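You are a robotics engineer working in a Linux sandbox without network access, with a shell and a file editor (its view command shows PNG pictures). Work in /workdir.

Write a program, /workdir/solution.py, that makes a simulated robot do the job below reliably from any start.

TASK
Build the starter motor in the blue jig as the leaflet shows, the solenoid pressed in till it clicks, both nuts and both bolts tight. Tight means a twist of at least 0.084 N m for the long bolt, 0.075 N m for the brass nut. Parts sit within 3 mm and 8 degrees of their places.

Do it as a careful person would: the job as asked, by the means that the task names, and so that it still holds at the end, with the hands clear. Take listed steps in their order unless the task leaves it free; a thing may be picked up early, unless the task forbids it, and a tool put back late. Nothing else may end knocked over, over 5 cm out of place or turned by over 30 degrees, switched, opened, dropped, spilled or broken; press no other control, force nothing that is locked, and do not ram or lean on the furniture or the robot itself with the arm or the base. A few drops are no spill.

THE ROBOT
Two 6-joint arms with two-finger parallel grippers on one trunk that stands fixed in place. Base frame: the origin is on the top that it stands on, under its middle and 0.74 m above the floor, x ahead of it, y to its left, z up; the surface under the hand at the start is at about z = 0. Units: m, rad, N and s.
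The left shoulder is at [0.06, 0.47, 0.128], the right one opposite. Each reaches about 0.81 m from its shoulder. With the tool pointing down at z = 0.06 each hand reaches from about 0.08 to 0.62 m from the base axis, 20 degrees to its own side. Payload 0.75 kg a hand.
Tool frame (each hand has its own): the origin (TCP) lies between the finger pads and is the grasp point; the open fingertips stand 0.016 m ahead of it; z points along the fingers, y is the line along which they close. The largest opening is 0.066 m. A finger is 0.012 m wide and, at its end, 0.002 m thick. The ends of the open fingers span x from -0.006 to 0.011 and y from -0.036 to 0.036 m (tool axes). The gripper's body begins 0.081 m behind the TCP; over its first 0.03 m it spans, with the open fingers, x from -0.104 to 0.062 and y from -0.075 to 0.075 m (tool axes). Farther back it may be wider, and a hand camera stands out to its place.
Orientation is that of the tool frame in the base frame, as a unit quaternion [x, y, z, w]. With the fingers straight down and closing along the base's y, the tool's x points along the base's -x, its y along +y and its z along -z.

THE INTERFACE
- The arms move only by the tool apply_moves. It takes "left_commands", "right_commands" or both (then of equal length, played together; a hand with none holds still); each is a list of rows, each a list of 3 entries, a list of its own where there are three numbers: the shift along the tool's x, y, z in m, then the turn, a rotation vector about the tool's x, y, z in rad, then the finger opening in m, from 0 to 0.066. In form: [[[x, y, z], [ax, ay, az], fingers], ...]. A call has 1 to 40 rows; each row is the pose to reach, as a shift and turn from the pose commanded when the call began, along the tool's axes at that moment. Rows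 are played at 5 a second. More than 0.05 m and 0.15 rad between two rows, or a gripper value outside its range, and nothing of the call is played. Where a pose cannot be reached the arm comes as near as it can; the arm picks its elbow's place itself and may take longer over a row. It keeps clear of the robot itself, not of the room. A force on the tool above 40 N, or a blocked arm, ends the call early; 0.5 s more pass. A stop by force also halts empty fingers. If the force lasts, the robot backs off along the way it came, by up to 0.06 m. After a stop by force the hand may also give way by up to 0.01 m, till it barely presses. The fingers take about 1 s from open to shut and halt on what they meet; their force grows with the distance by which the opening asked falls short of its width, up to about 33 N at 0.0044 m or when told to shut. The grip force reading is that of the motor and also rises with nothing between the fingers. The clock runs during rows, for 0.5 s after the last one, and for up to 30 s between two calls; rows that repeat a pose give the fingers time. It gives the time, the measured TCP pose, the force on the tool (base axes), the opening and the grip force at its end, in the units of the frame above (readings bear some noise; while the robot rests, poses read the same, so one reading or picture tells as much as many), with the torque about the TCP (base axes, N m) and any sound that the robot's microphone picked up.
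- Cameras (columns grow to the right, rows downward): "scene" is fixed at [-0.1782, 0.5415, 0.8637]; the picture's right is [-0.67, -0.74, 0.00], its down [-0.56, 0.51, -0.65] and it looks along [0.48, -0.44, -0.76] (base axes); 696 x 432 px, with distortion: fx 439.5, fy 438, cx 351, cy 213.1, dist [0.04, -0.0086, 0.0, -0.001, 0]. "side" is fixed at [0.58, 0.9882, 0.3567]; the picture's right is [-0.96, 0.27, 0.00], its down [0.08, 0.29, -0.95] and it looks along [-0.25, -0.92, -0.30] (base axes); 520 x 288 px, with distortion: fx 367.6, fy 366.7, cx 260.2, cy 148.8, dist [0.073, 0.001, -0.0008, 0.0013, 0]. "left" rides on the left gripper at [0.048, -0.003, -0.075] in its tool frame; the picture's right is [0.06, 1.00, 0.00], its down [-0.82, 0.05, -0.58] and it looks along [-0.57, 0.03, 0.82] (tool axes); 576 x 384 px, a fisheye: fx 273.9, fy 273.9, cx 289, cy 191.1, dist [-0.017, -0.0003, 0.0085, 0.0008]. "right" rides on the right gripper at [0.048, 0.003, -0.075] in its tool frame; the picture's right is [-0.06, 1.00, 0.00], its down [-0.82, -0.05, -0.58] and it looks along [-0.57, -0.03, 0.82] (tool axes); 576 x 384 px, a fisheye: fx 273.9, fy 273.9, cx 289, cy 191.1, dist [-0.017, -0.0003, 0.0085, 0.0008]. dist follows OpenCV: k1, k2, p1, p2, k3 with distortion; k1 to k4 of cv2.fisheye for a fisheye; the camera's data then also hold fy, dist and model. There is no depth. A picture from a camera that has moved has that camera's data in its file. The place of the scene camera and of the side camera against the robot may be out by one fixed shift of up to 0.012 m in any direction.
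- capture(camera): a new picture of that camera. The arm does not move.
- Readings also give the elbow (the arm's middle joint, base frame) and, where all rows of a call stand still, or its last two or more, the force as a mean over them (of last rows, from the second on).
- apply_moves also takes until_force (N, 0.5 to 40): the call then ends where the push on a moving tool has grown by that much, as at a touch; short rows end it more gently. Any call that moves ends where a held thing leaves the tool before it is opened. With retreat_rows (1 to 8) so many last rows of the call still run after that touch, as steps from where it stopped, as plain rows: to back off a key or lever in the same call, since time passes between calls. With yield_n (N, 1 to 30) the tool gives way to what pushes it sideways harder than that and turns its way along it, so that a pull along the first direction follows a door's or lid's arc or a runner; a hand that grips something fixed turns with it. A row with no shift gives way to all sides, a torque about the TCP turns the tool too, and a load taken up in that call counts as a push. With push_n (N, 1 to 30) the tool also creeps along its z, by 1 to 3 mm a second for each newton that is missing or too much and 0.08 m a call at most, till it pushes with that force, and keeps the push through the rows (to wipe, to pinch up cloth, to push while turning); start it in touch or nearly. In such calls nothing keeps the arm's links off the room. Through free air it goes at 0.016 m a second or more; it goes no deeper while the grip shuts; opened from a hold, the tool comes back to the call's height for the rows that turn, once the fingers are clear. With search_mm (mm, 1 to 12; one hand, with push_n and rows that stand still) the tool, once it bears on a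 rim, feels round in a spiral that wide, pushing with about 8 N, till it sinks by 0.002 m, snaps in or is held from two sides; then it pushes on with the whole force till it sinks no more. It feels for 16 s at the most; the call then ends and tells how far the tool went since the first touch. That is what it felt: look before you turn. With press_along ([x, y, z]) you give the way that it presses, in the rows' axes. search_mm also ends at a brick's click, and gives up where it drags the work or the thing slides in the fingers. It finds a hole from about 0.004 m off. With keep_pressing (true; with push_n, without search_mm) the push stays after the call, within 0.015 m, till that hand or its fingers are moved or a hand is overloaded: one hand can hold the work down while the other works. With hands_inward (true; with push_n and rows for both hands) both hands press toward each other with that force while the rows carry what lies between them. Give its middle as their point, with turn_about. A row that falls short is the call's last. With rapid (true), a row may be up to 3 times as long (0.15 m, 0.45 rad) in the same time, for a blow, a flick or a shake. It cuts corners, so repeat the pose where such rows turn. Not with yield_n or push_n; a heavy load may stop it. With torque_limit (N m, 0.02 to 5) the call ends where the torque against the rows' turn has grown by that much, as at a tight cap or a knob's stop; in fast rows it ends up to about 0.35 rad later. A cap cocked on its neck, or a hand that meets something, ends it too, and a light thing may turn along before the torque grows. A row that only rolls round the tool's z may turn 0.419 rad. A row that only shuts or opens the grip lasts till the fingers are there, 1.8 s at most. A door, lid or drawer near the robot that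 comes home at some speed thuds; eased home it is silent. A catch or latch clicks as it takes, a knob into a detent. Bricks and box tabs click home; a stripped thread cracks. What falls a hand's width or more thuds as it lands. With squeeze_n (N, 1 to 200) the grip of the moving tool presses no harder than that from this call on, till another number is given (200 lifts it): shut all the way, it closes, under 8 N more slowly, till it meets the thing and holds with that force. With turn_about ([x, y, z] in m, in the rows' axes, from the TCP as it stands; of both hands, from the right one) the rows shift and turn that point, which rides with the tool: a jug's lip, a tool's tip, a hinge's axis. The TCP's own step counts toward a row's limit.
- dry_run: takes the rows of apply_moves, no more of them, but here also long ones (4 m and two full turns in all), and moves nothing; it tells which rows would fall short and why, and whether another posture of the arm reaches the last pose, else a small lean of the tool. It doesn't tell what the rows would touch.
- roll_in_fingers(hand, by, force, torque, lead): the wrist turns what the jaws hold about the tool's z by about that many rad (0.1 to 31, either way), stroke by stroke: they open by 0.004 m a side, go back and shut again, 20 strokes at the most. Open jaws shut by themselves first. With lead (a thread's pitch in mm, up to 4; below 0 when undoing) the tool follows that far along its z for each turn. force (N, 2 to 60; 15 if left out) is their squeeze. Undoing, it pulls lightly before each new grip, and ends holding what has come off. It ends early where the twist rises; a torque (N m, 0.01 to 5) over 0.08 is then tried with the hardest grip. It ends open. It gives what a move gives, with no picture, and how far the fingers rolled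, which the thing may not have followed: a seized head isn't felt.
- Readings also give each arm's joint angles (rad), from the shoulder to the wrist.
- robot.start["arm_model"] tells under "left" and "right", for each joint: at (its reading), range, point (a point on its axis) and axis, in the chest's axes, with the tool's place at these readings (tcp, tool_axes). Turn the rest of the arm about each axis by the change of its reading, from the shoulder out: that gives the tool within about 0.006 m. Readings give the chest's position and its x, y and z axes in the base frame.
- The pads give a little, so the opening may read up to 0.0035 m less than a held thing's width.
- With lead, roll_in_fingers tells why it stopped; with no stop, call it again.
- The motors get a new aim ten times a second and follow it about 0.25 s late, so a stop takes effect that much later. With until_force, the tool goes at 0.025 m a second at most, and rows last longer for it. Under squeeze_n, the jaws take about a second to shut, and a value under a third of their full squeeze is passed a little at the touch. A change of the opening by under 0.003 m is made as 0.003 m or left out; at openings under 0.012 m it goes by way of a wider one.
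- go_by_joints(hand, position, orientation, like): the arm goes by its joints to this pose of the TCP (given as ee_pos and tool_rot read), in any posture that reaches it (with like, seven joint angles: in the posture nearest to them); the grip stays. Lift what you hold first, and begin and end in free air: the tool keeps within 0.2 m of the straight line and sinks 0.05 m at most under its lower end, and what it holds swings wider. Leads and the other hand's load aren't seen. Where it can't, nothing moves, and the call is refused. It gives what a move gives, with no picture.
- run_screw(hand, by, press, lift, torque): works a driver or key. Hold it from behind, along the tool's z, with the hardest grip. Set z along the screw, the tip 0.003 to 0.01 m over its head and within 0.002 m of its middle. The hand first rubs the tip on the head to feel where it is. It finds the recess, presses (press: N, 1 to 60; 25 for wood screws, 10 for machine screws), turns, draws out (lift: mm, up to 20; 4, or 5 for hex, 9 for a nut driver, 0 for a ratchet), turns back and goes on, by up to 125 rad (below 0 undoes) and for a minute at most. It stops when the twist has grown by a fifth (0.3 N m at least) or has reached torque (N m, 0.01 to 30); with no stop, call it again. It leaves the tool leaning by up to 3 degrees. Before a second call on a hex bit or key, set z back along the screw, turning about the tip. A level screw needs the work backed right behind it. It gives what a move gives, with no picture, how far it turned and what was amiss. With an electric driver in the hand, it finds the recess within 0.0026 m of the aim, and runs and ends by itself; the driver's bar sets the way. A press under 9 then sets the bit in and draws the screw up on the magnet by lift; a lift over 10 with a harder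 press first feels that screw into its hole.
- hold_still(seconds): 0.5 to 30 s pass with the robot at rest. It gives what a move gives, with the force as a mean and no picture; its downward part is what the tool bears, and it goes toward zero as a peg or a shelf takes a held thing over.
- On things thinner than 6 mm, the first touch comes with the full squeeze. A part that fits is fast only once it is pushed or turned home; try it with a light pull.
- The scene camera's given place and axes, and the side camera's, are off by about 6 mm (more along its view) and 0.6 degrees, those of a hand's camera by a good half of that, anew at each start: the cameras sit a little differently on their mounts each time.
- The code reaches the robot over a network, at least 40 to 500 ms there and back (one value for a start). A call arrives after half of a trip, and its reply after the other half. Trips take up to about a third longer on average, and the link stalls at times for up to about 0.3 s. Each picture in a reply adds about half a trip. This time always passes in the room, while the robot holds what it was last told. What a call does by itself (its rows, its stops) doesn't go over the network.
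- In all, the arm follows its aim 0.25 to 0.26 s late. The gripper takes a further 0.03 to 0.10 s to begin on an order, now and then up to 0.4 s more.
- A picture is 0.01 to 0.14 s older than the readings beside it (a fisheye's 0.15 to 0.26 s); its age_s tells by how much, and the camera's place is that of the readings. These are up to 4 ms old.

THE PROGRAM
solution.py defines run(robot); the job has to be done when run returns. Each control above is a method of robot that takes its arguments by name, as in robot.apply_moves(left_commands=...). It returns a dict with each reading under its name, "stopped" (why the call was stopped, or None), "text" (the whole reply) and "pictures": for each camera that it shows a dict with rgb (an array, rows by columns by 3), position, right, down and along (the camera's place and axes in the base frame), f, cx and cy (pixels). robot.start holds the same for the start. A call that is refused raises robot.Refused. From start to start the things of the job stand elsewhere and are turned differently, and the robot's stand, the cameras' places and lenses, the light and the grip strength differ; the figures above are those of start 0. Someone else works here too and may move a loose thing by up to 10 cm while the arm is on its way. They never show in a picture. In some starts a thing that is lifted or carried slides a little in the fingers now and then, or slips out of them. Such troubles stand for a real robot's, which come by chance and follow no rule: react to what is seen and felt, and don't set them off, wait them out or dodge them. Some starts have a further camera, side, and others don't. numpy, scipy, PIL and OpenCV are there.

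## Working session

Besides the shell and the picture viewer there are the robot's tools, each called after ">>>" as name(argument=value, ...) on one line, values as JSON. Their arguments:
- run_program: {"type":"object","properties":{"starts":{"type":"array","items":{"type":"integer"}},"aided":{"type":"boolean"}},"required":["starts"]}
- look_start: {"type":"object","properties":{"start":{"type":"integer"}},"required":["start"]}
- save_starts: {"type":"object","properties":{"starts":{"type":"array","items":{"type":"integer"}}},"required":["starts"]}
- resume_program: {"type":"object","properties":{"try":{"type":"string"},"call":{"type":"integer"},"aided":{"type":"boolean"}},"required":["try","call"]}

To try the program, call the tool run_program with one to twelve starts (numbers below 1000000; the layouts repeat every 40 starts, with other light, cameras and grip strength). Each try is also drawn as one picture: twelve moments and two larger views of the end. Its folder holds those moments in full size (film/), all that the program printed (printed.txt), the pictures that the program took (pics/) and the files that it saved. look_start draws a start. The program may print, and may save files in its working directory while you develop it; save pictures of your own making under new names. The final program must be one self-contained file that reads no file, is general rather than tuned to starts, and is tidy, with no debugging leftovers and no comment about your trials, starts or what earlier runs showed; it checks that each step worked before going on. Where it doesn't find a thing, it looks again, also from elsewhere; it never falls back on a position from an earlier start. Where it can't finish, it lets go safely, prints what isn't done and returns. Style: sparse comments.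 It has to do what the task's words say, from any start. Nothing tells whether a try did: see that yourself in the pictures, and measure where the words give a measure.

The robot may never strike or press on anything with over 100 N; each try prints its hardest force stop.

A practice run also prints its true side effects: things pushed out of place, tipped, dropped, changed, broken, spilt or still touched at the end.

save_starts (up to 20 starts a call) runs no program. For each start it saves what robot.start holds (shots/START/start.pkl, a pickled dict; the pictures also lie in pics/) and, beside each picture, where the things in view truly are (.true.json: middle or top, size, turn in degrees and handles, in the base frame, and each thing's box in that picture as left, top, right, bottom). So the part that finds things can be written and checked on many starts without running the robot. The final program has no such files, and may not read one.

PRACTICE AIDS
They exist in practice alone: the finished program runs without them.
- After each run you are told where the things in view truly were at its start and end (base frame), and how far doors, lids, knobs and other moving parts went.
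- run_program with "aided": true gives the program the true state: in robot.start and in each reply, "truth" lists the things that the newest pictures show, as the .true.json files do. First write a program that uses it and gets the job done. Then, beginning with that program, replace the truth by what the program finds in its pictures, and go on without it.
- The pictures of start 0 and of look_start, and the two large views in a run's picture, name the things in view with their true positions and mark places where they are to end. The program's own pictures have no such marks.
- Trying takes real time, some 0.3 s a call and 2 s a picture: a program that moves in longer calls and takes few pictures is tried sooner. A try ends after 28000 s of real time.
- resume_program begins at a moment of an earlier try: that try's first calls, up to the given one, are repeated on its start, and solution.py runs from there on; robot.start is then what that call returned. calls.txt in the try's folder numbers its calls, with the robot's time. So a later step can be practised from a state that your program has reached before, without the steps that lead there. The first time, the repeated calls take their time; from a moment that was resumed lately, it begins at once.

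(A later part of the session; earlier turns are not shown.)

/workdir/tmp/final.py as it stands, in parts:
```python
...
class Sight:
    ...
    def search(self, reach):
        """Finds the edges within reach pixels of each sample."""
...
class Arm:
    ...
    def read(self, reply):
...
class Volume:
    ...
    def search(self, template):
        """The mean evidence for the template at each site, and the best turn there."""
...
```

```bash
cd /workdir; ls runs | sed 's/_.*//' | sort | uniq -c | awk '$1>5'; dmesg 2>/dev/null | tail -3; cat /sys/fs/cgroup/memory.peak /sys/fs/cgroup/memory.max /sys/fs/cgroup/memory.events 2>/dev/null; ps aux --sort=-rss | head -5 | cut -c1-200; sed -n 1,75p src/d_vision.py; cat dev/u4.py | head -40
```

```text
     12 050
     12 051
      8 052
      8 053
      9 056
      9 057
      9 062
      9 064
      9 066
      9 069
      9 070
USER       PID %CPU %MEM    VSZ   RSS TTY      STAT START   TIME COMMAND
root         1  0.5  0.4  69012 16916 ?        S<Ll Dec27   7:21 /process_api --firecracker-init --addr 0.0.0.0:2024 --max-ws-buffer-size 32768 --block-local-connections --log-vsock-port 5002 --contro
agent      446  0.0  0.1   6180  5176 ?        Ss   Dec27   0:01 bash /dev/fd/3
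agent    21705  0.0  0.1   7112  4160 ?        R    13:50   0:00 ps aux --sort=-rss

# ---------------------------------------------------------------- pictures and model fitting

class Picture:
    def __init__(self, data):
        self.rgb = np.asarray(data['rgb'], np.uint8)
        self.size = np.array(self.rgb.shape[1::-1])
        self.focal = np.array([data['f'], data.get('fy', data['f'])])
        self.centre = np.array([data['cx'], data['cy']])
        self.dist = np.array(data.get('dist', np.zeros(5)), float)
        self.fisheye = data.get('model') == 'fisheye'
        axes = np.array([data['right'], data['down'], data['along']]).T
        self.given = pose(data['position'], Rotation.from_matrix(axes).as_matrix())
        self.blocked = np.zeros(self.rgb.shape[:2], np.uint8)
        if self.fisheye:
            self.blocked += 1
            cv2.circle(self.blocked, tuple(int(c) for c in self.centre), 280, 0, -1)

    @property
    @functools.lru_cache(5)
    def slopes(self):
        tone = np.sqrt(cv2.GaussianBlur(self.rgb.astype('f4'), (0, 0), 0.7) + 6) * 20
        tone = cv2.transform(tone, np.array([[0.3, 0.5, 0.2], [0.7, 0, -0.7], [-0.4, 0.8, -0.4]], 'f4'))
        return [cv2.Scharr(tone, -1, *d, scale=1 / 32) for d in ((1, 0), (0, 1))]

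    @property
    @functools.lru_cache(8)
    def ridges(self):
        """Edge strength (0 to 255), blurred and sharp, for each of eight directions of the normal."""
        gx, gy = self.slopes
        xx, xy, yy = (np.einsum('ijk,ijk->ij', a, b) for a, b in ((gx, gx), (gx, gy), (gy, gy)))
        maps = np.zeros((2, 8, *xx.shape), np.uint8)
        for i, (c, s) in enumerate(polar(1, 22.5 * i) for i in range(8)):
            across = float(c * c) * xx + float(2 * c * s) * xy + float(s * s) * yy
            g = np.sqrt(np.maximum(2.5 * across - 1.5 * (xx + yy), 0))
            g = (255 * g / (g + 5)).astype(np.uint8)
            maps[:, i] = cv2.GaussianBlur(cv2.dilate(g, None), (0, 0), 1.8), g
        maps[:, :, self.blocked > 0] = maps[:, :, [0, -1]] = maps[:, :, :, [0, -1]] = 40
        return maps

    def strength(self, pixels, normals, sharp):
        """Mean edge strength, 0 to 1, of outlines given as (..., n, 2) pixels."""
        ways = np.round(np.arctan2(normals[..., 1], normals[..., 0]) * 8 / np.pi).astype(int) % 8
        u, v = (np.clip((pixels[..., a] + 0.5).astype(int), 0, self.size[a] - 1) for a in (0, 1))
        return self.ridges[int(sharp)][ways, v, u].mean(-1) / 255

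    def pixels(self, points):
        """Pixels of points given in the camera's frame."""
        x, y, z = np.moveaxis(points, -1, 0)
        k = self.dist
        if self.fisheye:
            r = np.maximum(np.hypot(x, y), 1e-9)
            angle = np.minimum(np.arctan2(r, z), 1.5)
            a2 = angle * angle
            scale = angle * (1 + a2 * (k[0] + a2 * (k[1] + a2 * (k[2] + a2 * k[3])))) / r
            return np.stack([x * scale, y * scale], -1) * self.focal + self.centre
        z = np.maximum(z, 0.4 * np.hypot(x, y) + 1e-9)
        x, y = x / z, y / z
        r2 = np.minimum(x * x + y * y, 1.5)
        scale = 1 + r2 * (k[0] + r2 * (k[1] + r2 * k[4]))
        return np.stack([x * scale + 2 * k[2] * x * y + k[3] * (r2 + 2 * x * x),
                         y * scale + 2 * k[3] * x * y + k[2] * (r2 + 2 * y * y)], -1) * self.focal + self.centre

    def rays(self, pixels):
        """Unit directions of pixels in the camera's frame."""
        want = flat = (np.asarray(pixels, float) - self.centre) / self.focal
        for _ in range(4):
            r = np.maximum(np.linalg.norm(flat, axis=-1, keepdims=True), 1e-9)
            rays = np.concatenate([flat * np.sin(r) / r, np.cos(r)] if self.fisheye else [flat, r * 0 + 1], -1)
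            flat = flat + want - (self.pixels(rays) - self.centre) / self.focal
        return unit(rays)

    def shows(self, pixels):
        inside = ((pixels > 2) & (pixels < self.size - 3)).all(-1)
        u, v = np.moveaxis(np.where(inside[..., None], pixels + 0.5, 0).astype(int), -1, 0)
exec(open('/workdir/dev/mock.py').read())
L=[]; log=lambda *a:L.append(a)
job,m=mock('052_start45',755)
for _ in range(10):
    action,seat=job.todo[0]
    if action=='place':
        _t=Fitter.take
        def take(self,arm,thing,grasp,width,*a): m.width=width; _t(self,arm,thing,grasp,width,*a)
        Fitter.take=take
    else:
        m.width=THREADS[seat.name].flats; m.turned=getattr(seat,'tt',0); m.total=0.0075/THREADS[seat.name].pitch*6.28
    n=m.n; L.clear(); t=time.time(); getattr(job,action)(seat); job.todo.pop(0); job.mend(); seat.tt=m.turned*(action!='place')
    if action=='place': Fitter.take=_t
    print(action,seat.name,m.n-n,'calls',sum(a[0]=='stroke' for a in L),'strokes',round(time.time()-t,1),seat.screwing and round(seat.screwing.left*1e3,2),[a[1] for a in L if 'TROUBLE' in a[0]])
job.clear_away()
```

```bash
cd /workdir; cat src/g_look.py; grep -h "gauge" runs/070*/log.txt runs/069*/log.txt | wc -l; for f in runs/070*/log.txt; do echo $f; awk '/CHECKPOINT place bolt/{on=1; printf "  |"} /CHECKPOINT snug/{on=0} on&&/ plan /{printf " plan %s %s", $4, $9} on&&/gauge/{printf " %s",$4} on&&/inspect/{printf " insp(%s %s %s)",$5,$6,$7}' $f; echo; done
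```

```text
# ---------------------------------------------------------------- looking with the hands' cameras

def fingers_at(chain, gap):
    return [(shape_of(name), [*chain, shift(y=side * gap / 2)]) for name, side in (('fingerp', 1), ('fingerm', -1))]


class View:
    """A picture from a hand's camera, with the true pose of that hand still to be fitted."""

    def __init__(self, arm, doubt=1.0):
        self.arm, self.picture = arm, arm.picture()
        self.q, self.gap = arm.q, arm.gap
        if arm.sighted is not None:
            doubt *= min(1.0, 0.35 + 2 * np.abs(arm.q - arm.sighted).max())
        self.tool = Guess(arm.tool, min(0.0022 * doubt, 0.0075), 0.012 * doubt, (0, 0, -0.03))
        self.camera = [self.tool, arm.mount]
        for shape, chain in fingers_at([inv(arm.mount)], self.gap):
            for solid in shape.solids:
                rim = apply(Sight.product(chain), np.concatenate([edge[0] for edge in solid.edges(4)]) * MM)
                rim = rim[unit(rim)[:, 2] > 0.15]
                if len(rim) > 2:
                    hull = cv2.convexHull(self.picture.pixels(rim).astype(np.int32))
                    cv2.fillConvexPoly(self.picture.blocked, hull, 1)
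                    cv2.polylines(self.picture.blocked, [hull], True, 1, 7)


def screens_before(eye, solid, solids):
    """The solids, each a shape with a chain, that may hide a part of this one."""
    def cone(shape, chain):
        ray = apply(Sight.product(chain), shape.middle) - eye
        return unit(ray), np.arcsin(min(1, shape.radius / norm(ray))), norm(ray)

    way, width, far = cone(*solid)
    found = []
    for other in solids:
        ray, spread, away = cone(*other)
        if other is not solid and way @ ray > np.cos(width + spread) and away - other[0].radius < far + solid[0].radius:
            found.append((away, other))
    return [other for _, other in sorted(found, key=lambda entry: entry[0])]


def sights_of(room, views, things, chains=None):
    """Sights of these things in these views; chains gives the poses of those being fitted."""
    chains, sights = chains or {}, []
    tools = {arm: arm.tool for arm in room.arms} | {view.arm: view.tool for view in views}
    chains = {arm.held: [tools[arm], arm.grip] for arm in room.arms if arm.held} | chains
    solids = {t: (t.shape, chains.get(t, [t.T])) for t in [*room.things, *things]
              if t in chains or not (t.covered or t.lost or t.name == 'leaflet')}
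    for view in views:
        eye, other = Sight.product(view.camera), view.arm.other
        hand = [*fingers_at([tools[other]], other.gap), (shape_of('palm'), [tools[other]])]
        for thing in things:
            shape, chain = solids[thing]
            middle = apply(inv(eye) @ Sight.product(chain), shape.middle)
            if norm(middle) < 0.42 and unit(middle)[2] > 0.4 - shape.radius / norm(middle):
                screens = screens_before(eye[:3, 3], solids[thing], [*solids.values(), *hand])
                trust = 0.15 if thing is view.arm.held and shape is shape_of('bolt') else min(1, 0.2 / norm(middle)) ** 2
                sights.append(Sight(view.picture, view.camera, shape, chain, screens, trust))
                sights[-1].thing, sights[-1].view = thing, view
    return sights


def agreement(sights, thing=None, view=None):
    """The share of the expected edges that the pictures show."""
    chosen = [s for s in sights if thing in (None, s.thing) and view in (None, s.view) and len(s.k) >= 8]
    return sum(s.match() * len(s.k) for s in chosen) / max(1, sum(len(s.k) for s in chosen))


def support(sights):
    """The edges that are there, less a share of all that are expected."""
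    return sum(s.trust * (s.match() - 0.3) * len(s.k) / (s.k[-1] + 1) for s in sights if len(s.k) >= 8)


def thread_offset(view, T, inside):
    """Finds the bright thread of a bolt near T; gives the way across the view (x, y of T) and the offset, or zeros."""
    M = inv(Sight.product(view.camera)) @ T
    side = unit(np.cross(EZ, inv(M)[:3, 3]))
    u, z = np.arange(-14, 14.1, 0.25), np.r_[4.5:16:0.5, 18.5:25:0.5]
    pixels = view.picture.pixels(apply(M, (u[:, None] * side + z[:, None, None] * EZ) * MM))
    tone = np.sqrt(cv2.remap(view.picture.rgb, pixels.astype('f4'), None, cv2.INTER_CUBIC).min(-1).astype('f4'))
    slope = ndimage.gaussian_filter1d(tone, 2, order=1)
    slope = slope / (np.abs(slope) + 0.5)
    thread, shank = (rows.mean(0)[:, None] - rows.mean(0) for rows in (slope[z < 17], slope[z > 17]))
    step = np.maximum(ndimage.uniform_filter1d(tone[(12 < z) & (z < 17)].mean(0) - tone[z > 17].mean(0), 18), 0)
    score = thread - 0.35 * np.maximum(shank, 0) + 0.6 * np.tanh(np.interp((u[:, None] + u) / 2, u, step) / 3)
    score -= 0.0005 * (u[:, None] + u) ** 2 + 0.06 * (u - u[:, None] - 5) ** 2
    left, right = u[list(np.unravel_index(score.argmax(), score.shape))]
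    # The side that faces the inside mirrors the dark barrel, so only the other edge can be trusted.
    inward = side @ unit(apply(inv(T), inside) * [1, 1, 0])
    middle = left + 2.7 if inward > 0.5 else right - 2.7 if inward < -0.5 else (left + right) / 2
    log('  thread', middle, right - left, inward, score.max())
    return np.r_[side[:2], middle * MM] * (score.max() > 0.3)


def viewpoints(arm, target, distances, rises, above=0.25):
    """Postures whose camera shows the target above the picture's middle, with the ways they look."""
    grid = np.meshgrid(np.arange(24) * np.pi / 12, np.array(rises) * DEG, distances, [0, np.pi])
    azimuth, rise, distance, roll = (a.ravel() for a in grid)
    frames = spin(2, azimuth) @ spin(1, np.pi / 2 + rise)
    frames[:, :3, 3] = target - distance[:, None] * frames[:, :3, 2]
    q = arm.solve(frames @ spin(2, roll - np.pi / 2) @ rx(-above) @ inv(arm.mount))
    keep = slack(q) > 0.08
    return q[keep], frames[keep]


def calibrate_mount(arm):
    """Fits the camera's place on the hand to the fingers that it sees."""
    mount, sights = Guess(arm.mount, 0.002, 0.005), []
    for opening in (OPEN, 0.02):
        arm.set_fingers(opening)
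        picture = arm.picture()
        picture.blocked[300:] = 1
        sights += [Sight(picture, [mount], *finger) for finger in fingers_at([], arm.gap)]
    hunt(sights, mount)
    fit(sights, [mount], (2.5, 1.5, 1, 0.7))
    arm.mount = mount.T
    arm.set_fingers(OPEN)


def blue_spot(picture, camera):
    """The middle of the largest patch of the jig's blue on the bench, and its area."""
    x, y = np.meshgrid(np.arange(0.1, 0.52, 0.004), np.arange(-0.35, 0.35, 0.004))
    points = np.stack([x, y, np.full(x.shape, 0.03)], -1)
    pixels = picture.pixels(apply(inv(camera), points))
    r, g, b = np.moveaxis(cv2.remap(picture.rgb, pixels.astype('f4'), None, cv2.INTER_LINEAR) + 4.0, -1, 0)
    blue = ndimage.binary_opening(picture.shows(pixels) & (b > 1.45 * r) & (b > 1.25 * g), iterations=2)
    patches, count = ndimage.label(ndimage.binary_closing(blue, iterations=4))
    if not count:
        return None, 0
    patch = patches == np.bincount(patches[patches > 0]).argmax()
    return points[patch].mean(0), patch.sum() * 0.004 ** 2


def fit_jig(picture):
    """The jig as the picture shows it, with the share of its edges that agree."""
    place, area = blue_spot(picture, picture.given)
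    if area < 0.008:
        return 0, None
    jig = Guess(shift(*place[:2]) @ rz(-np.pi / 2), (0.025, 0.025, 0.005), (0.005, 0.005, 0.08))
    sights = [Sight(picture, [picture.given], shape_of('jig'), [jig])]
    hunt(sights, jig, 12000)
    fit(sights, [jig])
    log('jig', sights[0].match(), jig.T[:3, 3] / MM)
    return sights[0].match(), Thing('jig', shift(*jig.T[:2, 3]) @ rz(heading(jig.T[:3, 0])))


def find_jig(room):
    """Finds the jig in the scene camera or, where that leaves doubt, from the hands."""
    finds = [fit_jig(room.scene()), fit_jig(Picture(room.robot.start['pictures']['scene']))]
    for arm in room.arms:
        if max(match for match, _ in finds) < 0.4:
            q, _ = viewpoints(arm, np.array([0.3, 0, 0]), [0.38], [60, 75])
            room.travel(arm, q[np.abs(q - arm.q).max(1).argmin()])
            finds.append(fit_jig(arm.picture()))
            room.park(arm)
    match, jig = max(finds, key=lambda find: find[0])
    if match < 0.25:
        raise Trouble("the jig wasn't found")
    return jig


def calibrate_arm(room, arm, jig, views):
    """Learns the arm's errors from four more views of the jig, in postures as unlike as can be."""
    q, _ = viewpoints(arm, jig.middle, [0.24, 0.3], [45, 60, 75, 88])
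    q = q[(room.clearance(arm, q, OPEN, 0.04) > 0.03) & (slack(q) > 0.15)]
    tried, before = [], len(views)
    while len(views) < before + 4:
        if len(tried) == 10 or not len(q):
            raise Trouble(f"the {arm.name} camera doesn't make out the jig")
        novelty = (np.linalg.norm((q[:, None] - tried) * [1, 2, 2, 1, 1, 0.4], axis=-1).min(1) if tried
                   else -np.abs(q - arm.q).max(1))
        tried.append(q[novelty.argmax()])
        room.travel(arm, tried[-1])
        view = View(arm, 2.5 if len(views) > before else 4)
        sights = sights_of(room, [view], [jig])
        hunt(sights, view.tool, 8000)
        fit(sights, [view.tool], (6, 4, 2.5, 1.5, 1, 0.7))
        if agreement(sights) > 0.35:
            views.append(view)
            room.learn(views)
64
runs/070_start1013/log.txt

runs/070_start1016/log.txt
  | plan right -0.80 0.12 insp([-0.6 0.2 0.)  | plan right -0.60 -0.39 insp([ 0.4 0.1)
runs/070_start1017/log.txt
  | plan right -0.60 0.39 insp([ 3.5 -0.7)  | plan right -0.40 4.74 0.50 insp([-1.6 1.8 0.5)
runs/070_start1018/log.txt
  | plan right -0.80 3.91 3.44 1.97 insp([-2.7 -0.3 0.6)  | plan right -0.60 3.12 1.70 insp([ 1. 0.6)
runs/070_start1019/log.txt
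  | plan right -1.20 plan right -1.20 1.36 insp([ 0.1 1.4)  | plan right -1.00 -1.27 insp([ 0.6 1.5)
runs/070_start1052/log.txt
  | plan right -1.20 3.85 3.72 3.19 3.15 2.86 3.61 insp([ 1.5 5.1) insp([ 3.3 4.) plan left -0.80 0.89 insp([ 1.3 -0.3)  | plan right -1.00 -0.51 insp([ 0.2 -0.2)
runs/070_start1082/log.txt
  | plan right -1.20 -0.11 insp([-0.7 0.5 0.)  | plan right -1.00 0.01 insp([ 0.7 -0.3)
runs/070_start1084/log.txt
  | plan right -1.20 plan right -1.20 0.19 insp([-0.5 -0.2 -2.1)  | plan right -1.00 6.61 8.64 8.91 5.50 4.53 5.81 insp([-1.3 -1.1 2.4) insp([-3.5 -2.6 3.9) plan left -0.60 0.03 insp([ 0.8 1.)
runs/070_start1103/log.txt
  | plan left -0.80 1.98 insp([1.2 1. 1.7)  | plan right -1.00 2.34 3.09 -2.19 insp([-0.6 -1.4 -0.7)
```

```bash
cd /workdir; for d in runs/050* runs/051* runs/052*; do echo "$d $(grep -o 'rss [0-9]*' $d/log.txt | tail -1) | $(tail -1 $d/log.txt | cut -c1-80) | $(tail -1 $d/printed.txt | cut -c1-60)"; done; grep -n "recognise" -A42 src/k_find.py | sed -n 1,120p; grep -n "cache" src/*.py
```

```text
runs/050_start10  | [65 115s] CHECKPOINT survey 65 real 116 wait 113 cpu 3 | 
runs/050_start11  | [60 120s] CHECKPOINT survey 60 real 101 wait 99 cpu 3 | 
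runs/050_start14  | [66 129s] CHECKPOINT survey 66 real 133 wait 130 cpu 3 | 
runs/050_start19  | [67 121s] CHECKPOINT survey 67 real 118 wait 115 cpu 3 | 
runs/050_start2  | [67 140s] CHECKPOINT survey 67 real 112 wait 110 cpu 3 | 
runs/050_start23  | [65 144s] CHECKPOINT survey 65 real 112 wait 110 cpu 3 | 
runs/050_start24  | [64 120s] CHECKPOINT survey 64 real 119 wait 116 cpu 3 | 
runs/050_start30  | [65 134s] CHECKPOINT survey 65 real 126 wait 124 cpu 3 | 
runs/050_start34  | [65 120s] CHECKPOINT survey 65 real 106 wait 104 cpu 3 | 
runs/050_start38  | [64 116s] CHECKPOINT survey 64 real 120 wait 117 cpu 3 | 
runs/050_start5  | [64 126s] CHECKPOINT survey 64 real 124 wait 121 cpu 3 | 
runs/050_start7  | [64 112s] CHECKPOINT survey 64 real 117 wait 115 cpu 3 | 
runs/051_start0  | [94 146s] CHECKPOINT survey 94 real 130 wait 127 cpu 3 | 
runs/051_start11  | [89 157s] CHECKPOINT survey 89 real 135 wait 132 cpu 3 | 
runs/051_start14  | [91 158s] CHECKPOINT survey 91 real 138 wait 136 cpu 3 | 
runs/051_start19  | [92 143s] CHECKPOINT survey 92 real 130 wait 128 cpu 3 | 
runs/051_start2  | [92 173s] CHECKPOINT survey 92 real 137 wait 135 cpu 3 | 
runs/051_start23  | [90 182s] CHECKPOINT survey 90 real 136 wait 133 cpu 3 | 
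runs/051_start24  | [91 140s] CHECKPOINT survey 91 real 130 wait 127 cpu 3 | 
runs/051_start30  | [90 155s] CHECKPOINT survey 90 real 131 wait 128 cpu 3 | 
runs/051_start34  | [90 146s] CHECKPOINT survey 90 real 126 wait 123 cpu 3 | 
runs/051_start37  | [91 158s] CHECKPOINT survey 91 real 131 wait 128 cpu 3 | 
runs/051_start5  | [89 157s] CHECKPOINT survey 89 real 130 wait 127 cpu 3 | 
runs/051_start7  | [89 136s] CHECKPOINT survey 89 real 122 wait 119 cpu 3 | 
runs/052_start40 rss 479 | [2775 4283s]   reply apply_moves None stops so far: 4 | built 4269
runs/052_start42 rss 434 | [847 1209s]   reply apply_moves None stops so far: 4, the hardest at 40 N | stopped no free way for the left arm 1140 11
runs/052_start45 rss 469 | [2203 3130s]   reply apply_moves None stops so far: 3, the hardest at 40 N | built 3121
runs/052_start47 rss 431 | [730 1105s]   lower 51.22 [ 3.  -3.4  8.6] [4.6 0.2 9.5] 51.80 | stopped dev 1064 13
runs/052_start50 rss 701 | [2158 3013s] CHECKPOINT end 2158 real 4828 wait 4431 cpu 308 | built 3013
runs/052_start51 rss 482 | [1398 1917s]   reply apply_moves None stops so far: 5, the hardest at 52 N | stopped no place was found to set the armature down 1878 16
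runs/052_start54 rss 428 | [1785 2450s] CHECKPOINT end 1785 real 3016 wait 2673 cpu 237 | built 2450
runs/052_start63 rss 472 | [3410 4428s] FAILED place bearing the bearing couldn't be put in its place: the  | stopped dev 4428 17
294:def recognise(room, views, shunned=(), wary=False):
295-    """Looks for all that is lost in these views, the large things first; if wary, takes only what is plain to see."""
296-    for tier in TIERS:
297-        find_bolts(room, views, [t for t in room.things if t.name in tier])
298-        missing = [t for t in room.things if t.lost and t.name in tier]
299-        if missing and identify(room, views, missing, shunned, wary):
300-            adjust(room, views)
301-
302-
303-def openness(views, T):
304-    """How plainly the views show the notch of a cover at T brighter than the wall at both its sides."""
305-    out, total = np.array([(*polar(1, a), 0) for a in (-50, -45, -40, *range(-20, 21, 5), 40, 45, 50)]), 0
306-    points = MM * np.array([out * 35.4 + z * EZ for z in (4, 8)])
307-    for view in views:
308-        M = inv(Sight.product(view.camera)) @ T
309-        pixels = view.picture.pixels(apply(M, points))
310-        tone = np.log(cv2.remap(view.picture.rgb, pixels.astype('f4'), None, cv2.INTER_LINEAR).mean(-1) + 6).mean(0)
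311-        facing = max(unit(inv(M)[:3, 3] - points[0, 7])[0] - 0.05, 0) * view.picture.shows(pixels).all()
312-        total += facing * np.tanh(4 * (tone[3:-3].mean() - np.r_[tone[:3], tone[-3:]].mean() - 0.03))
313-    return total
314-
315-
316-def find_turn(room, views, thing):
317-    """Tries a thing that looks much the same all round at every turn about its own axis."""
318-    start, trials = thing.T, []
319-    for angle in np.arange(8 if thing.name == 'carrier' else 24) * 15 * DEG:
320-        thing.T = start @ rz(angle)
321-        trials.append((support(settle(room, views, thing, 0.001, 0.12, 0.02 if lean_of(start) < 0.5 else 0.09)), thing.T))
322-    thing.T = max(trials, key=lambda trial: trial[0])[1]
323-    log('turn', thing.name, (np.array([t[0] for t in trials]) * 1000).astype(int))
src/c_models.py:166:@functools.cache
src/d_vision.py:20:    @functools.lru_cache(5)
src/d_vision.py:27:    @functools.lru_cache(8)
src/f_room.py:31:@functools.cache
src/k_find.py:30:@functools.cache
src/k_find.py:103:@functools.cache
```

```bash
cd /workdir; python3 dev/final.py; python3 - <<'EOF'
import importlib.util,re
s=open('/workdir/solution.py').read()
print(len(s.splitlines()), [l for l in s.splitlines() if re.search(r'\blog\(|checkpoint|dev_|Dev\b|truth|open\(|pickle',l) and 'np.log' not in l])
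spec=importlib.util.spec_from_file_location('s','/workdir/solution.py'); m=importlib.util.module_from_spec(spec); spec.loader.exec_module(m); print(m.run)
EOF
head -20 solution.py; cp solution.py tmp/final_v1.py; rm -rf __pycache__
(setsid nohup sh -c 'for i in $(seq 1 200); do echo "$(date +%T) $(free -m | sed -n 2p)"; sleep 20; done' > tmp/mem.txt 2>&1 &)
```

```text
unused method Job snug
undefined []
long lines []
2922 lines
2921 []
<function run at 0x7eff5a798540>
"""Builds the geared starter motor in the blue jig.

Every thing is found by fitting a solid model to the edges in the pictures. Lengths are in
metres, except in the model tables, which are in millimetres. Poses are 4 x 4 matrices.
"""
import contextlib
import functools
import itertools
import re

import cv2
import numpy as np
from scipy import ndimage
from scipy.sparse.csgraph import dijkstra
from scipy.spatial import ConvexHull, cKDTree
from scipy.spatial.transform import Rotation

cv2.setNumThreads(1)
MM = 1e-3
DEG = np.pi / 180
```

>>> run_program(starts=[2020,2021,2022,2023,2024,2025,2026,2027,2028,2029])

```text
start 2020: the program ran to its end; ended at 2269 s after 1472 calls; force stops 0; side effects: none; picture: runs/071_start2020/film.png
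truly, at the start (base frame, m): nose casting middle [0.348, 0.223, 0.035], turned -73.0 degrees; pinion clutch middle [0.213, 0.04, 0.038], turned -164.0 degrees; ring gear middle [0.368, 0.435, 0.013], turned 137.0 degrees; planet carrier middle [0.085, 0.202, 0.038], turned 172.0 degrees; planet gear middle [0.068, 0.336, 0.006], turned 148.0 degrees; planet gear middle [0.15, 0.374, 0.006], turned -137.0 degrees; planet gear middle [0.402, -0.024, 0.006], turned 24.0 degrees; bearing plate middle [0.188, 0.228, 0.005], turned 64.0 degrees; armature middle [0.419, 0.061, 0.06], turned 83.0 degrees; magnet barrel middle [0.123, -0.286, 0.045], turned -67.0 degrees; solenoid plunger middle [0.385, -0.309, 0.022], turned -126.0 degrees; brush plate middle [0.258, -0.253, 0.009], turned -118.0 degrees; brush cover middle [0.601, -0.393, 0.02], turned 46.0 degrees; new solenoid middle [0.438, -0.115, 0.026], turned -36.0 degrees; long bolt middle [0.478, -0.227, 0.071], turned -90.0 degrees; long bolt middle [0.479, -0.27, 0.071], turned -90.0 degrees
truly, at the end (base frame, m): nose casting middle [0.323, -0.045, 0.079], turned -91.0 degrees; pinion clutch middle [0.326, -0.03, 0.058], turned -161.0 degrees; ring gear middle [0.325, -0.03, 0.111], turned -178.0 degrees; planet carrier middle [0.326, -0.03, 0.08], turned 156.0 degrees; bearing plate middle [0.325, -0.03, 0.125], turned 62.0 degrees; armature middle [0.325, -0.03, 0.167], turned 77.0 degrees; magnet barrel middle [0.325, -0.03, 0.155], turned -2.0 degrees; solenoid plunger middle [0.324, -0.094, 0.106], turned -139.0 degrees; brush plate middle [0.325, -0.05, 0.198], turned -91.0 degrees; brush cover middle [0.325, -0.03, 0.219], turned -91.0 degrees; new solenoid middle [0.324, -0.094, 0.153], turned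 -92.0 degrees; long bolt middle [0.367, -0.03, 0.167], turned -104.0 degrees; long bolt middle [0.283, -0.029, 0.167], turned -124.0 degrees; brass nut middle [0.34, -0.097, 0.19], turned -155.0 degrees; brass nut middle [0.308, -0.095, 0.188], turned 155.0 degrees; square block middle [0.365, -0.225, 0.012], turned -90.0 degrees
The starter motor is built.

start 2021: the program ran to its end; ended at 2011 s after 1426 calls; force stops 0; side effects: none; picture: runs/071_start2021/film.png
truly, at the start (base frame, m): nose casting middle [0.338, 0.465, 0.035], turned 177.0 degrees; pinion clutch middle [0.467, -0.03, 0.038], turned -75.0 degrees; ring gear middle [0.592, 0.231, 0.013], turned 154.0 degrees; planet carrier middle [0.437, 0.121, 0.038], turned 138.0 degrees; planet gear middle [0.149, 0.251, 0.006], turned -51.0 degrees; planet gear middle [0.249, 0.173, 0.006], turned -99.0 degrees; planet gear middle [0.368, 0.267, 0.006], turned 58.0 degrees; bearing plate middle [0.213, 0.067, 0.005], turned 59.0 degrees; armature middle [0.258, 0.334, 0.06], turned -83.0 degrees; magnet barrel middle [0.378, -0.334, 0.045], turned -57.0 degrees; solenoid plunger middle [0.277, -0.3, 0.022], turned -176.0 degrees; brush plate middle [0.272, -0.22, 0.009], turned -170.0 degrees; brush cover middle [0.482, -0.485, 0.02], turned 153.0 degrees; new solenoid middle [0.248, -0.356, 0.026], turned 99.0 degrees; long bolt middle [0.493, -0.191, 0.071], turned -110.0 degrees; long bolt middle [0.479, -0.233, 0.071], turned -110.0 degrees
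truly, at the end (base frame, m): nose casting middle [0.324, -0.044, 0.079], turned -89.0 degrees; pinion clutch middle [0.326, -0.03, 0.058], turned -81.0 degrees; ring gear middle [0.326, -0.029, 0.111], turned 131.0 degrees; planet carrier middle [0.326, -0.03, 0.08], turned 144.0 degrees; planet gear middle [0.317, -0.042, 0.113], turned -100.0 degrees; planet gear middle [0.341, -0.032, 0.113], turned 40.0 degrees; bearing plate middle [0.326, -0.03, 0.125], turned 40.0 degrees; armature middle [0.326, -0.03, 0.167], turned -93.0 degrees; magnet barrel middle [0.326, -0.029, 0.155], turned -35.0 degrees; solenoid plunger middle [0.326, -0.093, 0.106], turned -166.0 degrees; brush plate middle [0.326, -0.05, 0.198], turned -89.0 degrees; brush cover middle [0.326, -0.029, 0.219], turned -89.0 degrees; new solenoid middle [0.326, -0.093, 0.153], turned -90.0 degrees; long bolt middle [0.367, -0.029, 0.167], turned -168.0 degrees; long bolt middle [0.283, -0.03, 0.167], turned -119.0 degrees; brass nut middle [0.31, -0.096, 0.188], turned 113.0 degrees
The starter motor is built.

start 2022: the program ran to its end; ended at 1861 s after 1324 calls; force stops 0; side effects: none; picture: runs/071_start2022/film.png
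truly, at the start (base frame, m): nose casting middle [0.312, 0.117, 0.035], turned -98.0 degrees; pinion clutch middle [0.196, 0.315, 0.038], turned 131.0 degrees; ring gear middle [0.34, 0.329, 0.013], turned -167.0 degrees; planet carrier middle [0.471, 0.064, 0.038], turned 23.0 degrees; planet gear middle [0.139, 0.182, 0.006], turned 119.0 degrees; planet gear middle [0.143, 0.134, 0.006], turned 65.0 degrees; planet gear middle [0.414, 0.091, 0.006], turned 56.0 degrees; bearing plate middle [0.097, -0.031, 0.005], turned -118.0 degrees; armature middle [0.425, 0.42, 0.06], turned 52.0 degrees; magnet barrel middle [0.454, -0.095, 0.045], turned 93.0 degrees; solenoid plunger middle [0.314, -0.3, 0.022], turned 107.0 degrees; brush plate middle [0.537, -0.395, 0.009], turned 30.0 degrees; brush cover middle [0.208, -0.259, 0.02], turned -64.0 degrees; new solenoid middle [0.422, -0.366, 0.026], turned 91.0 degrees; long bolt middle [0.466, -0.189, 0.071], turned -90.0 degrees; long bolt middle [0.468, -0.233, 0.071], turned -90.0 degrees
truly, at the end (base frame, m): nose casting middle [0.324, -0.044, 0.079], turned -89.0 degrees; pinion clutch middle [0.325, -0.029, 0.058], turned 135.0 degrees; ring gear middle [0.325, -0.03, 0.111], turned -156.0 degrees; planet carrier middle [0.325, -0.029, 0.08], turned 31.0 degrees; planet gear middle [0.317, -0.043, 0.113], turned 46.0 degrees; bearing plate middle [0.325, -0.029, 0.125], turned -140.0 degrees; armature middle [0.325, -0.029, 0.167], turned 31.0 degrees; magnet barrel middle [0.325, -0.029, 0.155], turned 93.0 degrees; solenoid plunger middle [0.327, -0.093, 0.106], turned 109.0 degrees; brush plate middle [0.325, -0.05, 0.198], turned -89.0 degrees; brush cover middle [0.325, -0.029, 0.219], turned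 -89.0 degrees; new solenoid middle [0.326, -0.094, 0.153], turned -91.0 degrees; long bolt middle [0.367, -0.029, 0.167], turned -90.0 degrees; long bolt middle [0.283, -0.03, 0.167], turned -96.0 degrees; brass nut middle [0.342, -0.096, 0.19], turned 126.0 degrees; brass nut middle [0.31, -0.095, 0.188], turned -152.0 degrees
The starter motor is built.

start 2023: the program ran to its end; ended at 2229 s after 1448 calls; force stops 0; side effects: none; picture: runs/071_start2023/film.png
truly, at the start (base frame, m): nose casting middle [0.356, 0.33, 0.035], turned -76.0 degrees; pinion clutch middle [0.204, 0.294, 0.038], turned 121.0 degrees; ring gear middle [0.234, 0.508, 0.013], turned 88.0 degrees; planet carrier middle [0.231, 0.422, 0.015], turned -10.0 degrees; planet gear middle [0.09, 0.119, 0.006], turned -78.0 degrees; planet gear middle [0.543, 0.484, 0.006], turned -164.0 degrees; planet gear middle [0.422, 0.536, 0.006], turned -70.0 degrees; bearing plate middle [0.194, 0.117, 0.005], turned -24.0 degrees; armature middle [0.493, 0.176, 0.06], turned -55.0 degrees; magnet barrel middle [0.476, -0.261, 0.045], turned -19.0 degrees; solenoid plunger middle [0.377, -0.389, 0.022], turned 91.0 degrees; brush plate middle [0.161, -0.297, 0.009], turned -125.0 degrees; brush cover middle [0.364, -0.278, 0.02], turned -163.0 degrees; new solenoid middle [0.176, -0.039, 0.026], turned -170.0 degrees; long bolt middle [0.485, -0.053, 0.071], turned -84.0 degrees; long bolt middle [0.491, -0.097, 0.071], turned -84.0 degrees
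truly, at the end (base frame, m): nose casting middle [0.323, 0.056, 0.079], turned -90.0 degrees; pinion clutch middle [0.325, 0.07, 0.058], turned 119.0 degrees; ring gear middle [0.325, 0.07, 0.111], turned 113.0 degrees; planet carrier middle [0.325, 0.07, 0.08], turned -112.0 degrees; planet gear middle [0.323, 0.086, 0.113], turned -67.0 degrees; planet gear middle [0.313, 0.061, 0.113], turned 139.0 degrees; planet gear middle [0.339, 0.065, 0.113], turned -62.0 degrees; bearing plate middle [0.325, 0.07, 0.125], turned -38.0 degrees; armature middle [0.325, 0.07, 0.167], turned -83.0 degrees; magnet barrel middle [0.325, 0.071, 0.155], turned 63.0 degrees; solenoid plunger middle [0.325, 0.007, 0.106], turned 97.0 degrees; brush plate middle [0.325, 0.05, 0.198], turned -91.0 degrees; brush cover middle [0.325, 0.071, 0.219], turned -90.0 degrees; new solenoid middle [0.325, 0.007, 0.153], turned -90.0 degrees; long bolt middle [0.367, 0.07, 0.167], turned -117.0 degrees; long bolt middle [0.283, 0.071, 0.167], turned -100.0 degrees
The starter motor is built.

start 2024: the program ran to its end; ended at 2539 s after 1532 calls; force stops 0; side effects: none; picture: runs/071_start2024/film.png
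truly, at the start (base frame, m): nose casting middle [0.36, 0.095, 0.035], turned -86.0 degrees; pinion clutch middle [0.463, -0.066, 0.019], turned 179.0 degrees; ring gear middle [0.209, 0.008, 0.013], turned 168.0 degrees; planet carrier middle [0.461, -0.17, 0.015], turned 16.0 degrees; planet gear middle [0.192, 0.231, 0.006], turned 144.0 degrees; planet gear middle [0.256, 0.408, 0.006], turned -6.0 degrees; planet gear middle [0.467, 0.342, 0.006], turned -93.0 degrees; bearing plate middle [0.255, 0.088, 0.005], turned -94.0 degrees; armature middle [0.212, 0.316, 0.06], turned 157.0 degrees; magnet barrel middle [0.224, -0.43, 0.045], turned 156.0 degrees; solenoid plunger middle [0.585, -0.428, 0.022], turned 86.0 degrees; brush plate middle [0.244, -0.224, 0.009], turned -12.0 degrees; brush cover middle [0.361, -0.407, 0.02], turned 98.0 degrees; new solenoid middle [0.236, -0.129, 0.026], turned 89.0 degrees; long bolt middle [0.478, -0.264, 0.071], turned -94.0 degrees; long bolt middle [0.476, -0.308, 0.071], turned -94.0 degrees
truly, at the end (base frame, m): nose casting middle [0.323, -0.095, 0.079], turned -90.0 degrees; pinion clutch middle [0.325, -0.079, 0.058], turned 162.0 degrees; ring gear middle [0.325, -0.08, 0.111], turned 161.0 degrees; planet carrier middle [0.325, -0.079, 0.08], turned 16.0 degrees; planet gear middle [0.314, -0.09, 0.113], turned -150.0 degrees; planet gear middle [0.321, -0.065, 0.113], turned -17.0 degrees; bearing plate middle [0.325, -0.08, 0.125], turned -94.0 degrees; armature middle [0.325, -0.08, 0.167], turned -165.0 degrees; magnet barrel middle [0.325, -0.079, 0.155], turned 137.0 degrees; solenoid plunger middle [0.324, -0.144, 0.106], turned 77.0 degrees; brush plate middle [0.325, -0.101, 0.198], turned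 -90.0 degrees; brush cover middle [0.325, -0.08, 0.219], turned -90.0 degrees; new solenoid middle [0.325, -0.144, 0.153], turned -90.0 degrees; long bolt middle [0.367, -0.08, 0.167], turned -97.0 degrees; long bolt middle [0.283, -0.08, 0.167], turned -95.0 degrees; brass nut middle [0.341, -0.146, 0.19], turned 76.0 degrees
The starter motor is built.

start 2025: the program ran to its end; ended at 2581 s after 1531 calls; force stops 0; side effects: none; picture: runs/071_start2025/film.png
truly, at the start (base frame, m): nose casting middle [0.314, 0.149, 0.035], turned -83.0 degrees; pinion clutch middle [0.363, 0.481, 0.038], turned -178.0 degrees; ring gear middle [0.302, 0.291, 0.013], turned 152.0 degrees; planet carrier middle [0.395, 0.348, 0.038], turned 69.0 degrees; planet gear middle [0.416, 0.432, 0.006], turned -20.0 degrees; planet gear middle [0.154, 0.304, 0.006], turned -176.0 degrees; planet gear middle [0.138, 0.057, 0.006], turned -97.0 degrees; bearing plate middle [0.608, 0.238, 0.005], turned 8.0 degrees; armature middle [0.405, -0.013, 0.06], turned 91.0 degrees; magnet barrel middle [0.203, -0.499, 0.045], turned 158.0 degrees; solenoid plunger middle [0.241, -0.311, 0.022], turned 96.0 degrees; brush plate middle [0.18, -0.059, 0.009], turned -70.0 degrees; brush cover middle [0.457, -0.437, 0.02], turned -145.0 degrees; new solenoid middle [0.436, -0.111, 0.026], turned 116.0 degrees; long bolt middle [0.474, -0.224, 0.071], turned -105.0 degrees; long bolt middle [0.463, -0.266, 0.071], turned -105.0 degrees
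truly, at the end (base frame, m): nose casting middle [0.323, -0.045, 0.079], turned -90.0 degrees; pinion clutch middle [0.325, -0.031, 0.058], turned -177.0 degrees; ring gear middle [0.325, -0.03, 0.111], turned 177.0 degrees; planet carrier middle [0.325, -0.031, 0.08], turned 29.0 degrees; planet gear middle [0.34, -0.031, 0.113], turned 138.0 degrees; planet gear middle [0.317, -0.043, 0.113], turned -110.0 degrees; armature middle [0.325, -0.03, 0.167], turned 87.0 degrees; magnet barrel middle [0.325, -0.03, 0.155], turned 98.0 degrees; solenoid plunger middle [0.324, -0.093, 0.106], turned 103.0 degrees; brush plate middle [0.325, -0.051, 0.198], turned -90.0 degrees; brush cover middle [0.325, -0.03, 0.219], turned -91.0 degrees; new solenoid middle [0.325, -0.094, 0.153], turned -92.0 degrees; long bolt middle [0.367, -0.03, 0.167], turned -168.0 degrees; long bolt middle [0.283, -0.03, 0.167], turned -174.0 degrees; brass nut middle [0.341, -0.097, 0.19], turned -9.0 degrees; brass nut middle [0.309, -0.095, 0.188], turned -15.0 degrees
The starter motor is built.

start 2026: the program ran to its end; ended at 2646 s after 1620 calls; force stops 0; side effects: none; picture: runs/071_start2026/film.png
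truly, at the start (base frame, m): nose casting middle [0.326, 0.147, 0.035], turned -92.0 degrees; pinion clutch middle [0.435, 0.083, 0.038], turned 9.0 degrees; ring gear middle [0.559, 0.281, 0.013], turned -152.0 degrees; planet carrier middle [0.296, 0.355, 0.038], turned 103.0 degrees; planet gear middle [0.191, 0.276, 0.006], turned -147.0 degrees; planet gear middle [0.065, 0.278, 0.006], turned 163.0 degrees; planet gear middle [0.495, 0.353, 0.006], turned 111.0 degrees; bearing plate middle [0.214, 0.189, 0.005], turned -90.0 degrees; armature middle [0.083, 0.212, 0.022], turned 76.0 degrees; magnet barrel middle [0.424, -0.088, 0.045], turned -68.0 degrees; solenoid plunger middle [0.291, -0.47, 0.022], turned 147.0 degrees; brush plate middle [0.159, -0.147, 0.009], turned 44.0 degrees; brush cover middle [0.201, -0.308, 0.02], turned 14.0 degrees; new solenoid middle [0.419, -0.338, 0.026], turned 17.0 degrees; long bolt middle [0.424, -0.195, 0.071], turned -75.0 degrees; long bolt middle [0.437, -0.237, 0.071], turned -75.0 degrees
truly, at the end (base frame, m): nose casting middle [0.274, -0.045, 0.079], turned -90.0 degrees; pinion clutch middle [0.276, -0.03, 0.058], turned 0.0 degrees; ring gear middle [0.275, -0.03, 0.111], turned -141.0 degrees; planet carrier middle [0.276, -0.03, 0.08], turned -120.0 degrees; planet gear middle [0.289, -0.038, 0.113], turned -167.0 degrees; planet gear middle [0.276, -0.015, 0.113], turned 78.0 degrees; planet gear middle [0.263, -0.038, 0.113], turned 90.0 degrees; bearing plate middle [0.275, -0.03, 0.125], turned -90.0 degrees; armature middle [0.275, -0.03, 0.167], turned 158.0 degrees; magnet barrel middle [0.275, -0.03, 0.155], turned -53.0 degrees; solenoid plunger middle [0.275, -0.094, 0.106], turned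 147.0 degrees; brush plate middle [0.275, -0.051, 0.198], turned -90.0 degrees; brush cover middle [0.275, -0.03, 0.219], turned -90.0 degrees; new solenoid middle [0.275, -0.094, 0.153], turned -90.0 degrees; long bolt middle [0.318, -0.03, 0.167], turned -139.0 degrees; long bolt middle [0.234, -0.03, 0.167], turned -104.0 degrees
The starter motor is built.

start 2027: the program ran to its end; ended at 2251 s after 1476 calls; force stops 0; side effects: none; picture: runs/071_start2027/film.png
truly, at the start (base frame, m): nose casting middle [0.358, 0.19, 0.035], turned -90.0 degrees; pinion clutch middle [0.564, 0.288, 0.02], turned -97.0 degrees; ring gear middle [0.37, 0.356, 0.013], turned 60.0 degrees; planet carrier middle [0.202, 0.071, 0.038], turned 178.0 degrees; planet gear middle [0.306, 0.446, 0.006], turned -10.0 degrees; planet gear middle [0.213, -0.025, 0.006], turned 129.0 degrees; planet gear middle [0.507, 0.435, 0.006], turned -141.0 degrees; bearing plate middle [0.225, 0.187, 0.005], turned 60.0 degrees; armature middle [0.25, 0.329, 0.06], turned 175.0 degrees; magnet barrel middle [0.638, -0.326, 0.045], turned 16.0 degrees; solenoid plunger middle [0.398, -0.39, 0.022], turned 51.0 degrees; brush plate middle [0.257, -0.293, 0.009], turned 61.0 degrees; brush cover middle [0.453, -0.531, 0.02], turned -57.0 degrees; new solenoid middle [0.238, -0.469, 0.026], turned -136.0 degrees; long bolt middle [0.479, -0.248, 0.071], turned -107.0 degrees; long bolt middle [0.467, -0.29, 0.071], turned -107.0 degrees
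truly, at the end (base frame, m): nose casting middle [0.324, -0.044, 0.079], turned -89.0 degrees; pinion clutch middle [0.325, -0.03, 0.058], turned -131.0 degrees; ring gear middle [0.325, -0.03, 0.111], turned 45.0 degrees; planet carrier middle [0.325, -0.03, 0.08], turned 169.0 degrees; planet gear middle [0.339, -0.025, 0.113], turned -68.0 degrees; planet gear middle [0.322, -0.045, 0.113], turned 65.0 degrees; planet gear middle [0.313, -0.02, 0.113], turned -147.0 degrees; bearing plate middle [0.325, -0.03, 0.125], turned 73.0 degrees; armature middle [0.325, -0.03, 0.167], turned 162.0 degrees; magnet barrel middle [0.325, -0.03, 0.155], turned 50.0 degrees; solenoid plunger middle [0.326, -0.093, 0.106], turned 55.0 degrees; brush plate middle [0.325, -0.05, 0.198], turned -90.0 degrees; brush cover middle [0.325, -0.03, 0.219], turned -89.0 degrees; new solenoid middle [0.326, -0.094, 0.153], turned -91.0 degrees; long bolt middle [0.367, -0.029, 0.167], turned -118.0 degrees; long bolt middle [0.283, -0.03, 0.167], turned -101.0 degrees
The starter motor is built.

start 2028: the program ran to its end; ended at 1943 s after 1346 calls; force stops 0; side effects: none; picture: runs/071_start2028/film.png
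truly, at the start (base frame, m): nose casting middle [0.169, 0.311, 0.035], turned -132.0 degrees; pinion clutch middle [0.435, 0.053, 0.038], turned 101.0 degrees; ring gear middle [0.278, 0.147, 0.013], turned 29.0 degrees; planet carrier middle [0.366, 0.263, 0.038], turned -41.0 degrees; planet gear middle [0.165, -0.1, 0.006], turned 155.0 degrees; planet gear middle [0.092, -0.029, 0.006], turned -104.0 degrees; planet gear middle [0.364, 0.089, 0.006], turned -120.0 degrees; bearing plate middle [0.545, 0.215, 0.005], turned 1.0 degrees; armature middle [0.47, 0.482, 0.022], turned -12.0 degrees; magnet barrel middle [0.262, -0.601, 0.045], turned 68.0 degrees; solenoid plunger middle [0.344, -0.573, 0.022], turned -118.0 degrees; brush plate middle [0.386, -0.087, 0.009], turned -68.0 degrees; brush cover middle [0.424, -0.404, 0.02], turned -70.0 degrees; new solenoid middle [0.219, -0.394, 0.026], turned -77.0 degrees; long bolt middle [0.403, -0.225, 0.071], turned -82.0 degrees; long bolt middle [0.41, -0.268, 0.071], turned -82.0 degrees
truly, at the end (base frame, m): nose casting middle [0.273, -0.094, 0.079], turned -90.0 degrees; pinion clutch middle [0.275, -0.08, 0.058], turned 98.0 degrees; ring gear middle [0.275, -0.08, 0.111], turned 54.0 degrees; bearing plate middle [0.275, -0.08, 0.125], turned 2.0 degrees; armature middle [0.275, -0.08, 0.167], turned -83.0 degrees; magnet barrel middle [0.275, -0.079, 0.155], turned 65.0 degrees; solenoid plunger middle [0.275, -0.144, 0.106], turned -112.0 degrees; brush plate middle [0.275, -0.101, 0.198], turned -90.0 degrees; brush cover middle [0.275, -0.08, 0.219], turned -91.0 degrees; new solenoid middle [0.275, -0.144, 0.153], turned -90.0 degrees; long bolt middle [0.317, -0.08, 0.167], turned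 -106.0 degrees; long bolt middle [0.233, -0.08, 0.167], turned -96.0 degrees; brass nut middle [0.259, -0.146, 0.188], turned 56.0 degrees; brass nut middle [0.291, -0.146, 0.19], turned 115.0 degrees; square block middle [0.315, -0.275, 0.012], turned -90.0 degrees; bolt block middle [0.407, -0.246, 0.021], turned -82.0 degrees
The starter motor is built.

start 2029: the program ran to its end; ended at 2825 s after 1600 calls; force stops 0; side effects: none; picture: runs/071_start2029/film.png
truly, at the start (base frame, m): nose casting middle [0.319, 0.17, 0.035], turned -86.0 degrees; pinion clutch middle [0.402, -0.058, 0.038], turned 77.0 degrees; ring gear middle [0.31, 0.356, 0.013], turned -148.0 degrees; planet carrier middle [0.113, -0.05, 0.038], turned 159.0 degrees; planet gear middle [0.488, 0.317, 0.006], turned 20.0 degrees; planet gear middle [0.368, 0.282, 0.006], turned -3.0 degrees; planet gear middle [0.591, 0.135, 0.006], turned 103.0 degrees; bearing plate middle [0.177, 0.293, 0.005], turned -26.0 degrees; armature middle [0.202, 0.09, 0.06], turned -75.0 degrees; magnet barrel middle [0.455, -0.419, 0.045], turned 60.0 degrees; solenoid plunger middle [0.287, -0.39, 0.022], turned 74.0 degrees; brush plate middle [0.156, -0.161, 0.009], turned 97.0 degrees; brush cover middle [0.401, -0.151, 0.02], turned 115.0 degrees; new solenoid middle [0.353, -0.484, 0.026], turned -88.0 degrees; long bolt middle [0.437, -0.26, 0.071], turned -93.0 degrees; long bolt middle [0.435, -0.304, 0.071], turned -93.0 degrees
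truly, at the end (base frame, m): nose casting middle [0.274, -0.094, 0.079], turned -89.0 degrees; pinion clutch middle [0.276, -0.079, 0.058], turned 101.0 degrees; ring gear middle [0.275, -0.08, 0.111], turned -121.0 degrees; planet carrier middle [0.275, -0.08, 0.08], turned -172.0 degrees; planet gear middle [0.261, -0.074, 0.113], turned -8.0 degrees; planet gear middle [0.278, -0.095, 0.113], turned -27.0 degrees; planet gear middle [0.287, -0.07, 0.113], turned 83.0 degrees; bearing plate middle [0.276, -0.08, 0.125], turned 12.0 degrees; armature middle [0.276, -0.08, 0.167], turned -70.0 degrees; magnet barrel middle [0.276, -0.08, 0.155], turned 64.0 degrees; solenoid plunger middle [0.277, -0.143, 0.106], turned 75.0 degrees; brush plate middle [0.275, -0.101, 0.198], turned -90.0 degrees; brush cover middle [0.275, -0.08, 0.219], turned -90.0 degrees; new solenoid middle [0.276, -0.144, 0.153], turned -89.0 degrees; long bolt middle [0.317, -0.079, 0.167], turned -142.0 degrees; long bolt middle [0.233, -0.08, 0.167], turned -102.0 degrees
The starter motor is built.
```

```bash
cd /workdir; sort -k4 -n tmp/mem.txt | tail -1; ls runs/071_start2020 runs/071_start2020/film; ls runs/071_start2020/pics | wc -l; ls runs/071_start2020/pics | tail -4; head -5 runs/071_start2020/calls.txt; tail -3 runs/071_start2020/calls.txt; cmp solution.py tmp/final_v1.py
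```

```text
bash: line 650: setsid: command not found
runs/071_start2020:
calls.txt
film
film.png
pics
printed.txt
solution.py

runs/071_start2020/film:
00_0s.png
01_42s.png
02_102s.png
03_195s.png
04_309s.png
05_487s.png
06_820s.png
07_1013s.png
08_1254s.png
09_1545s.png
10_1904s.png
11_2269s.png
668
997_right.json
997_right.png
999_right.json
999_right.png
1 0.8 s go_by_joints
2 1.7 s apply_moves
3 1.8 s capture
4 3.4 s apply_moves
5 3.5 s capture
1470 2264.7 s apply_moves
1471 2265.6 s go_by_joints
1472 2269.2 s apply_moves
```

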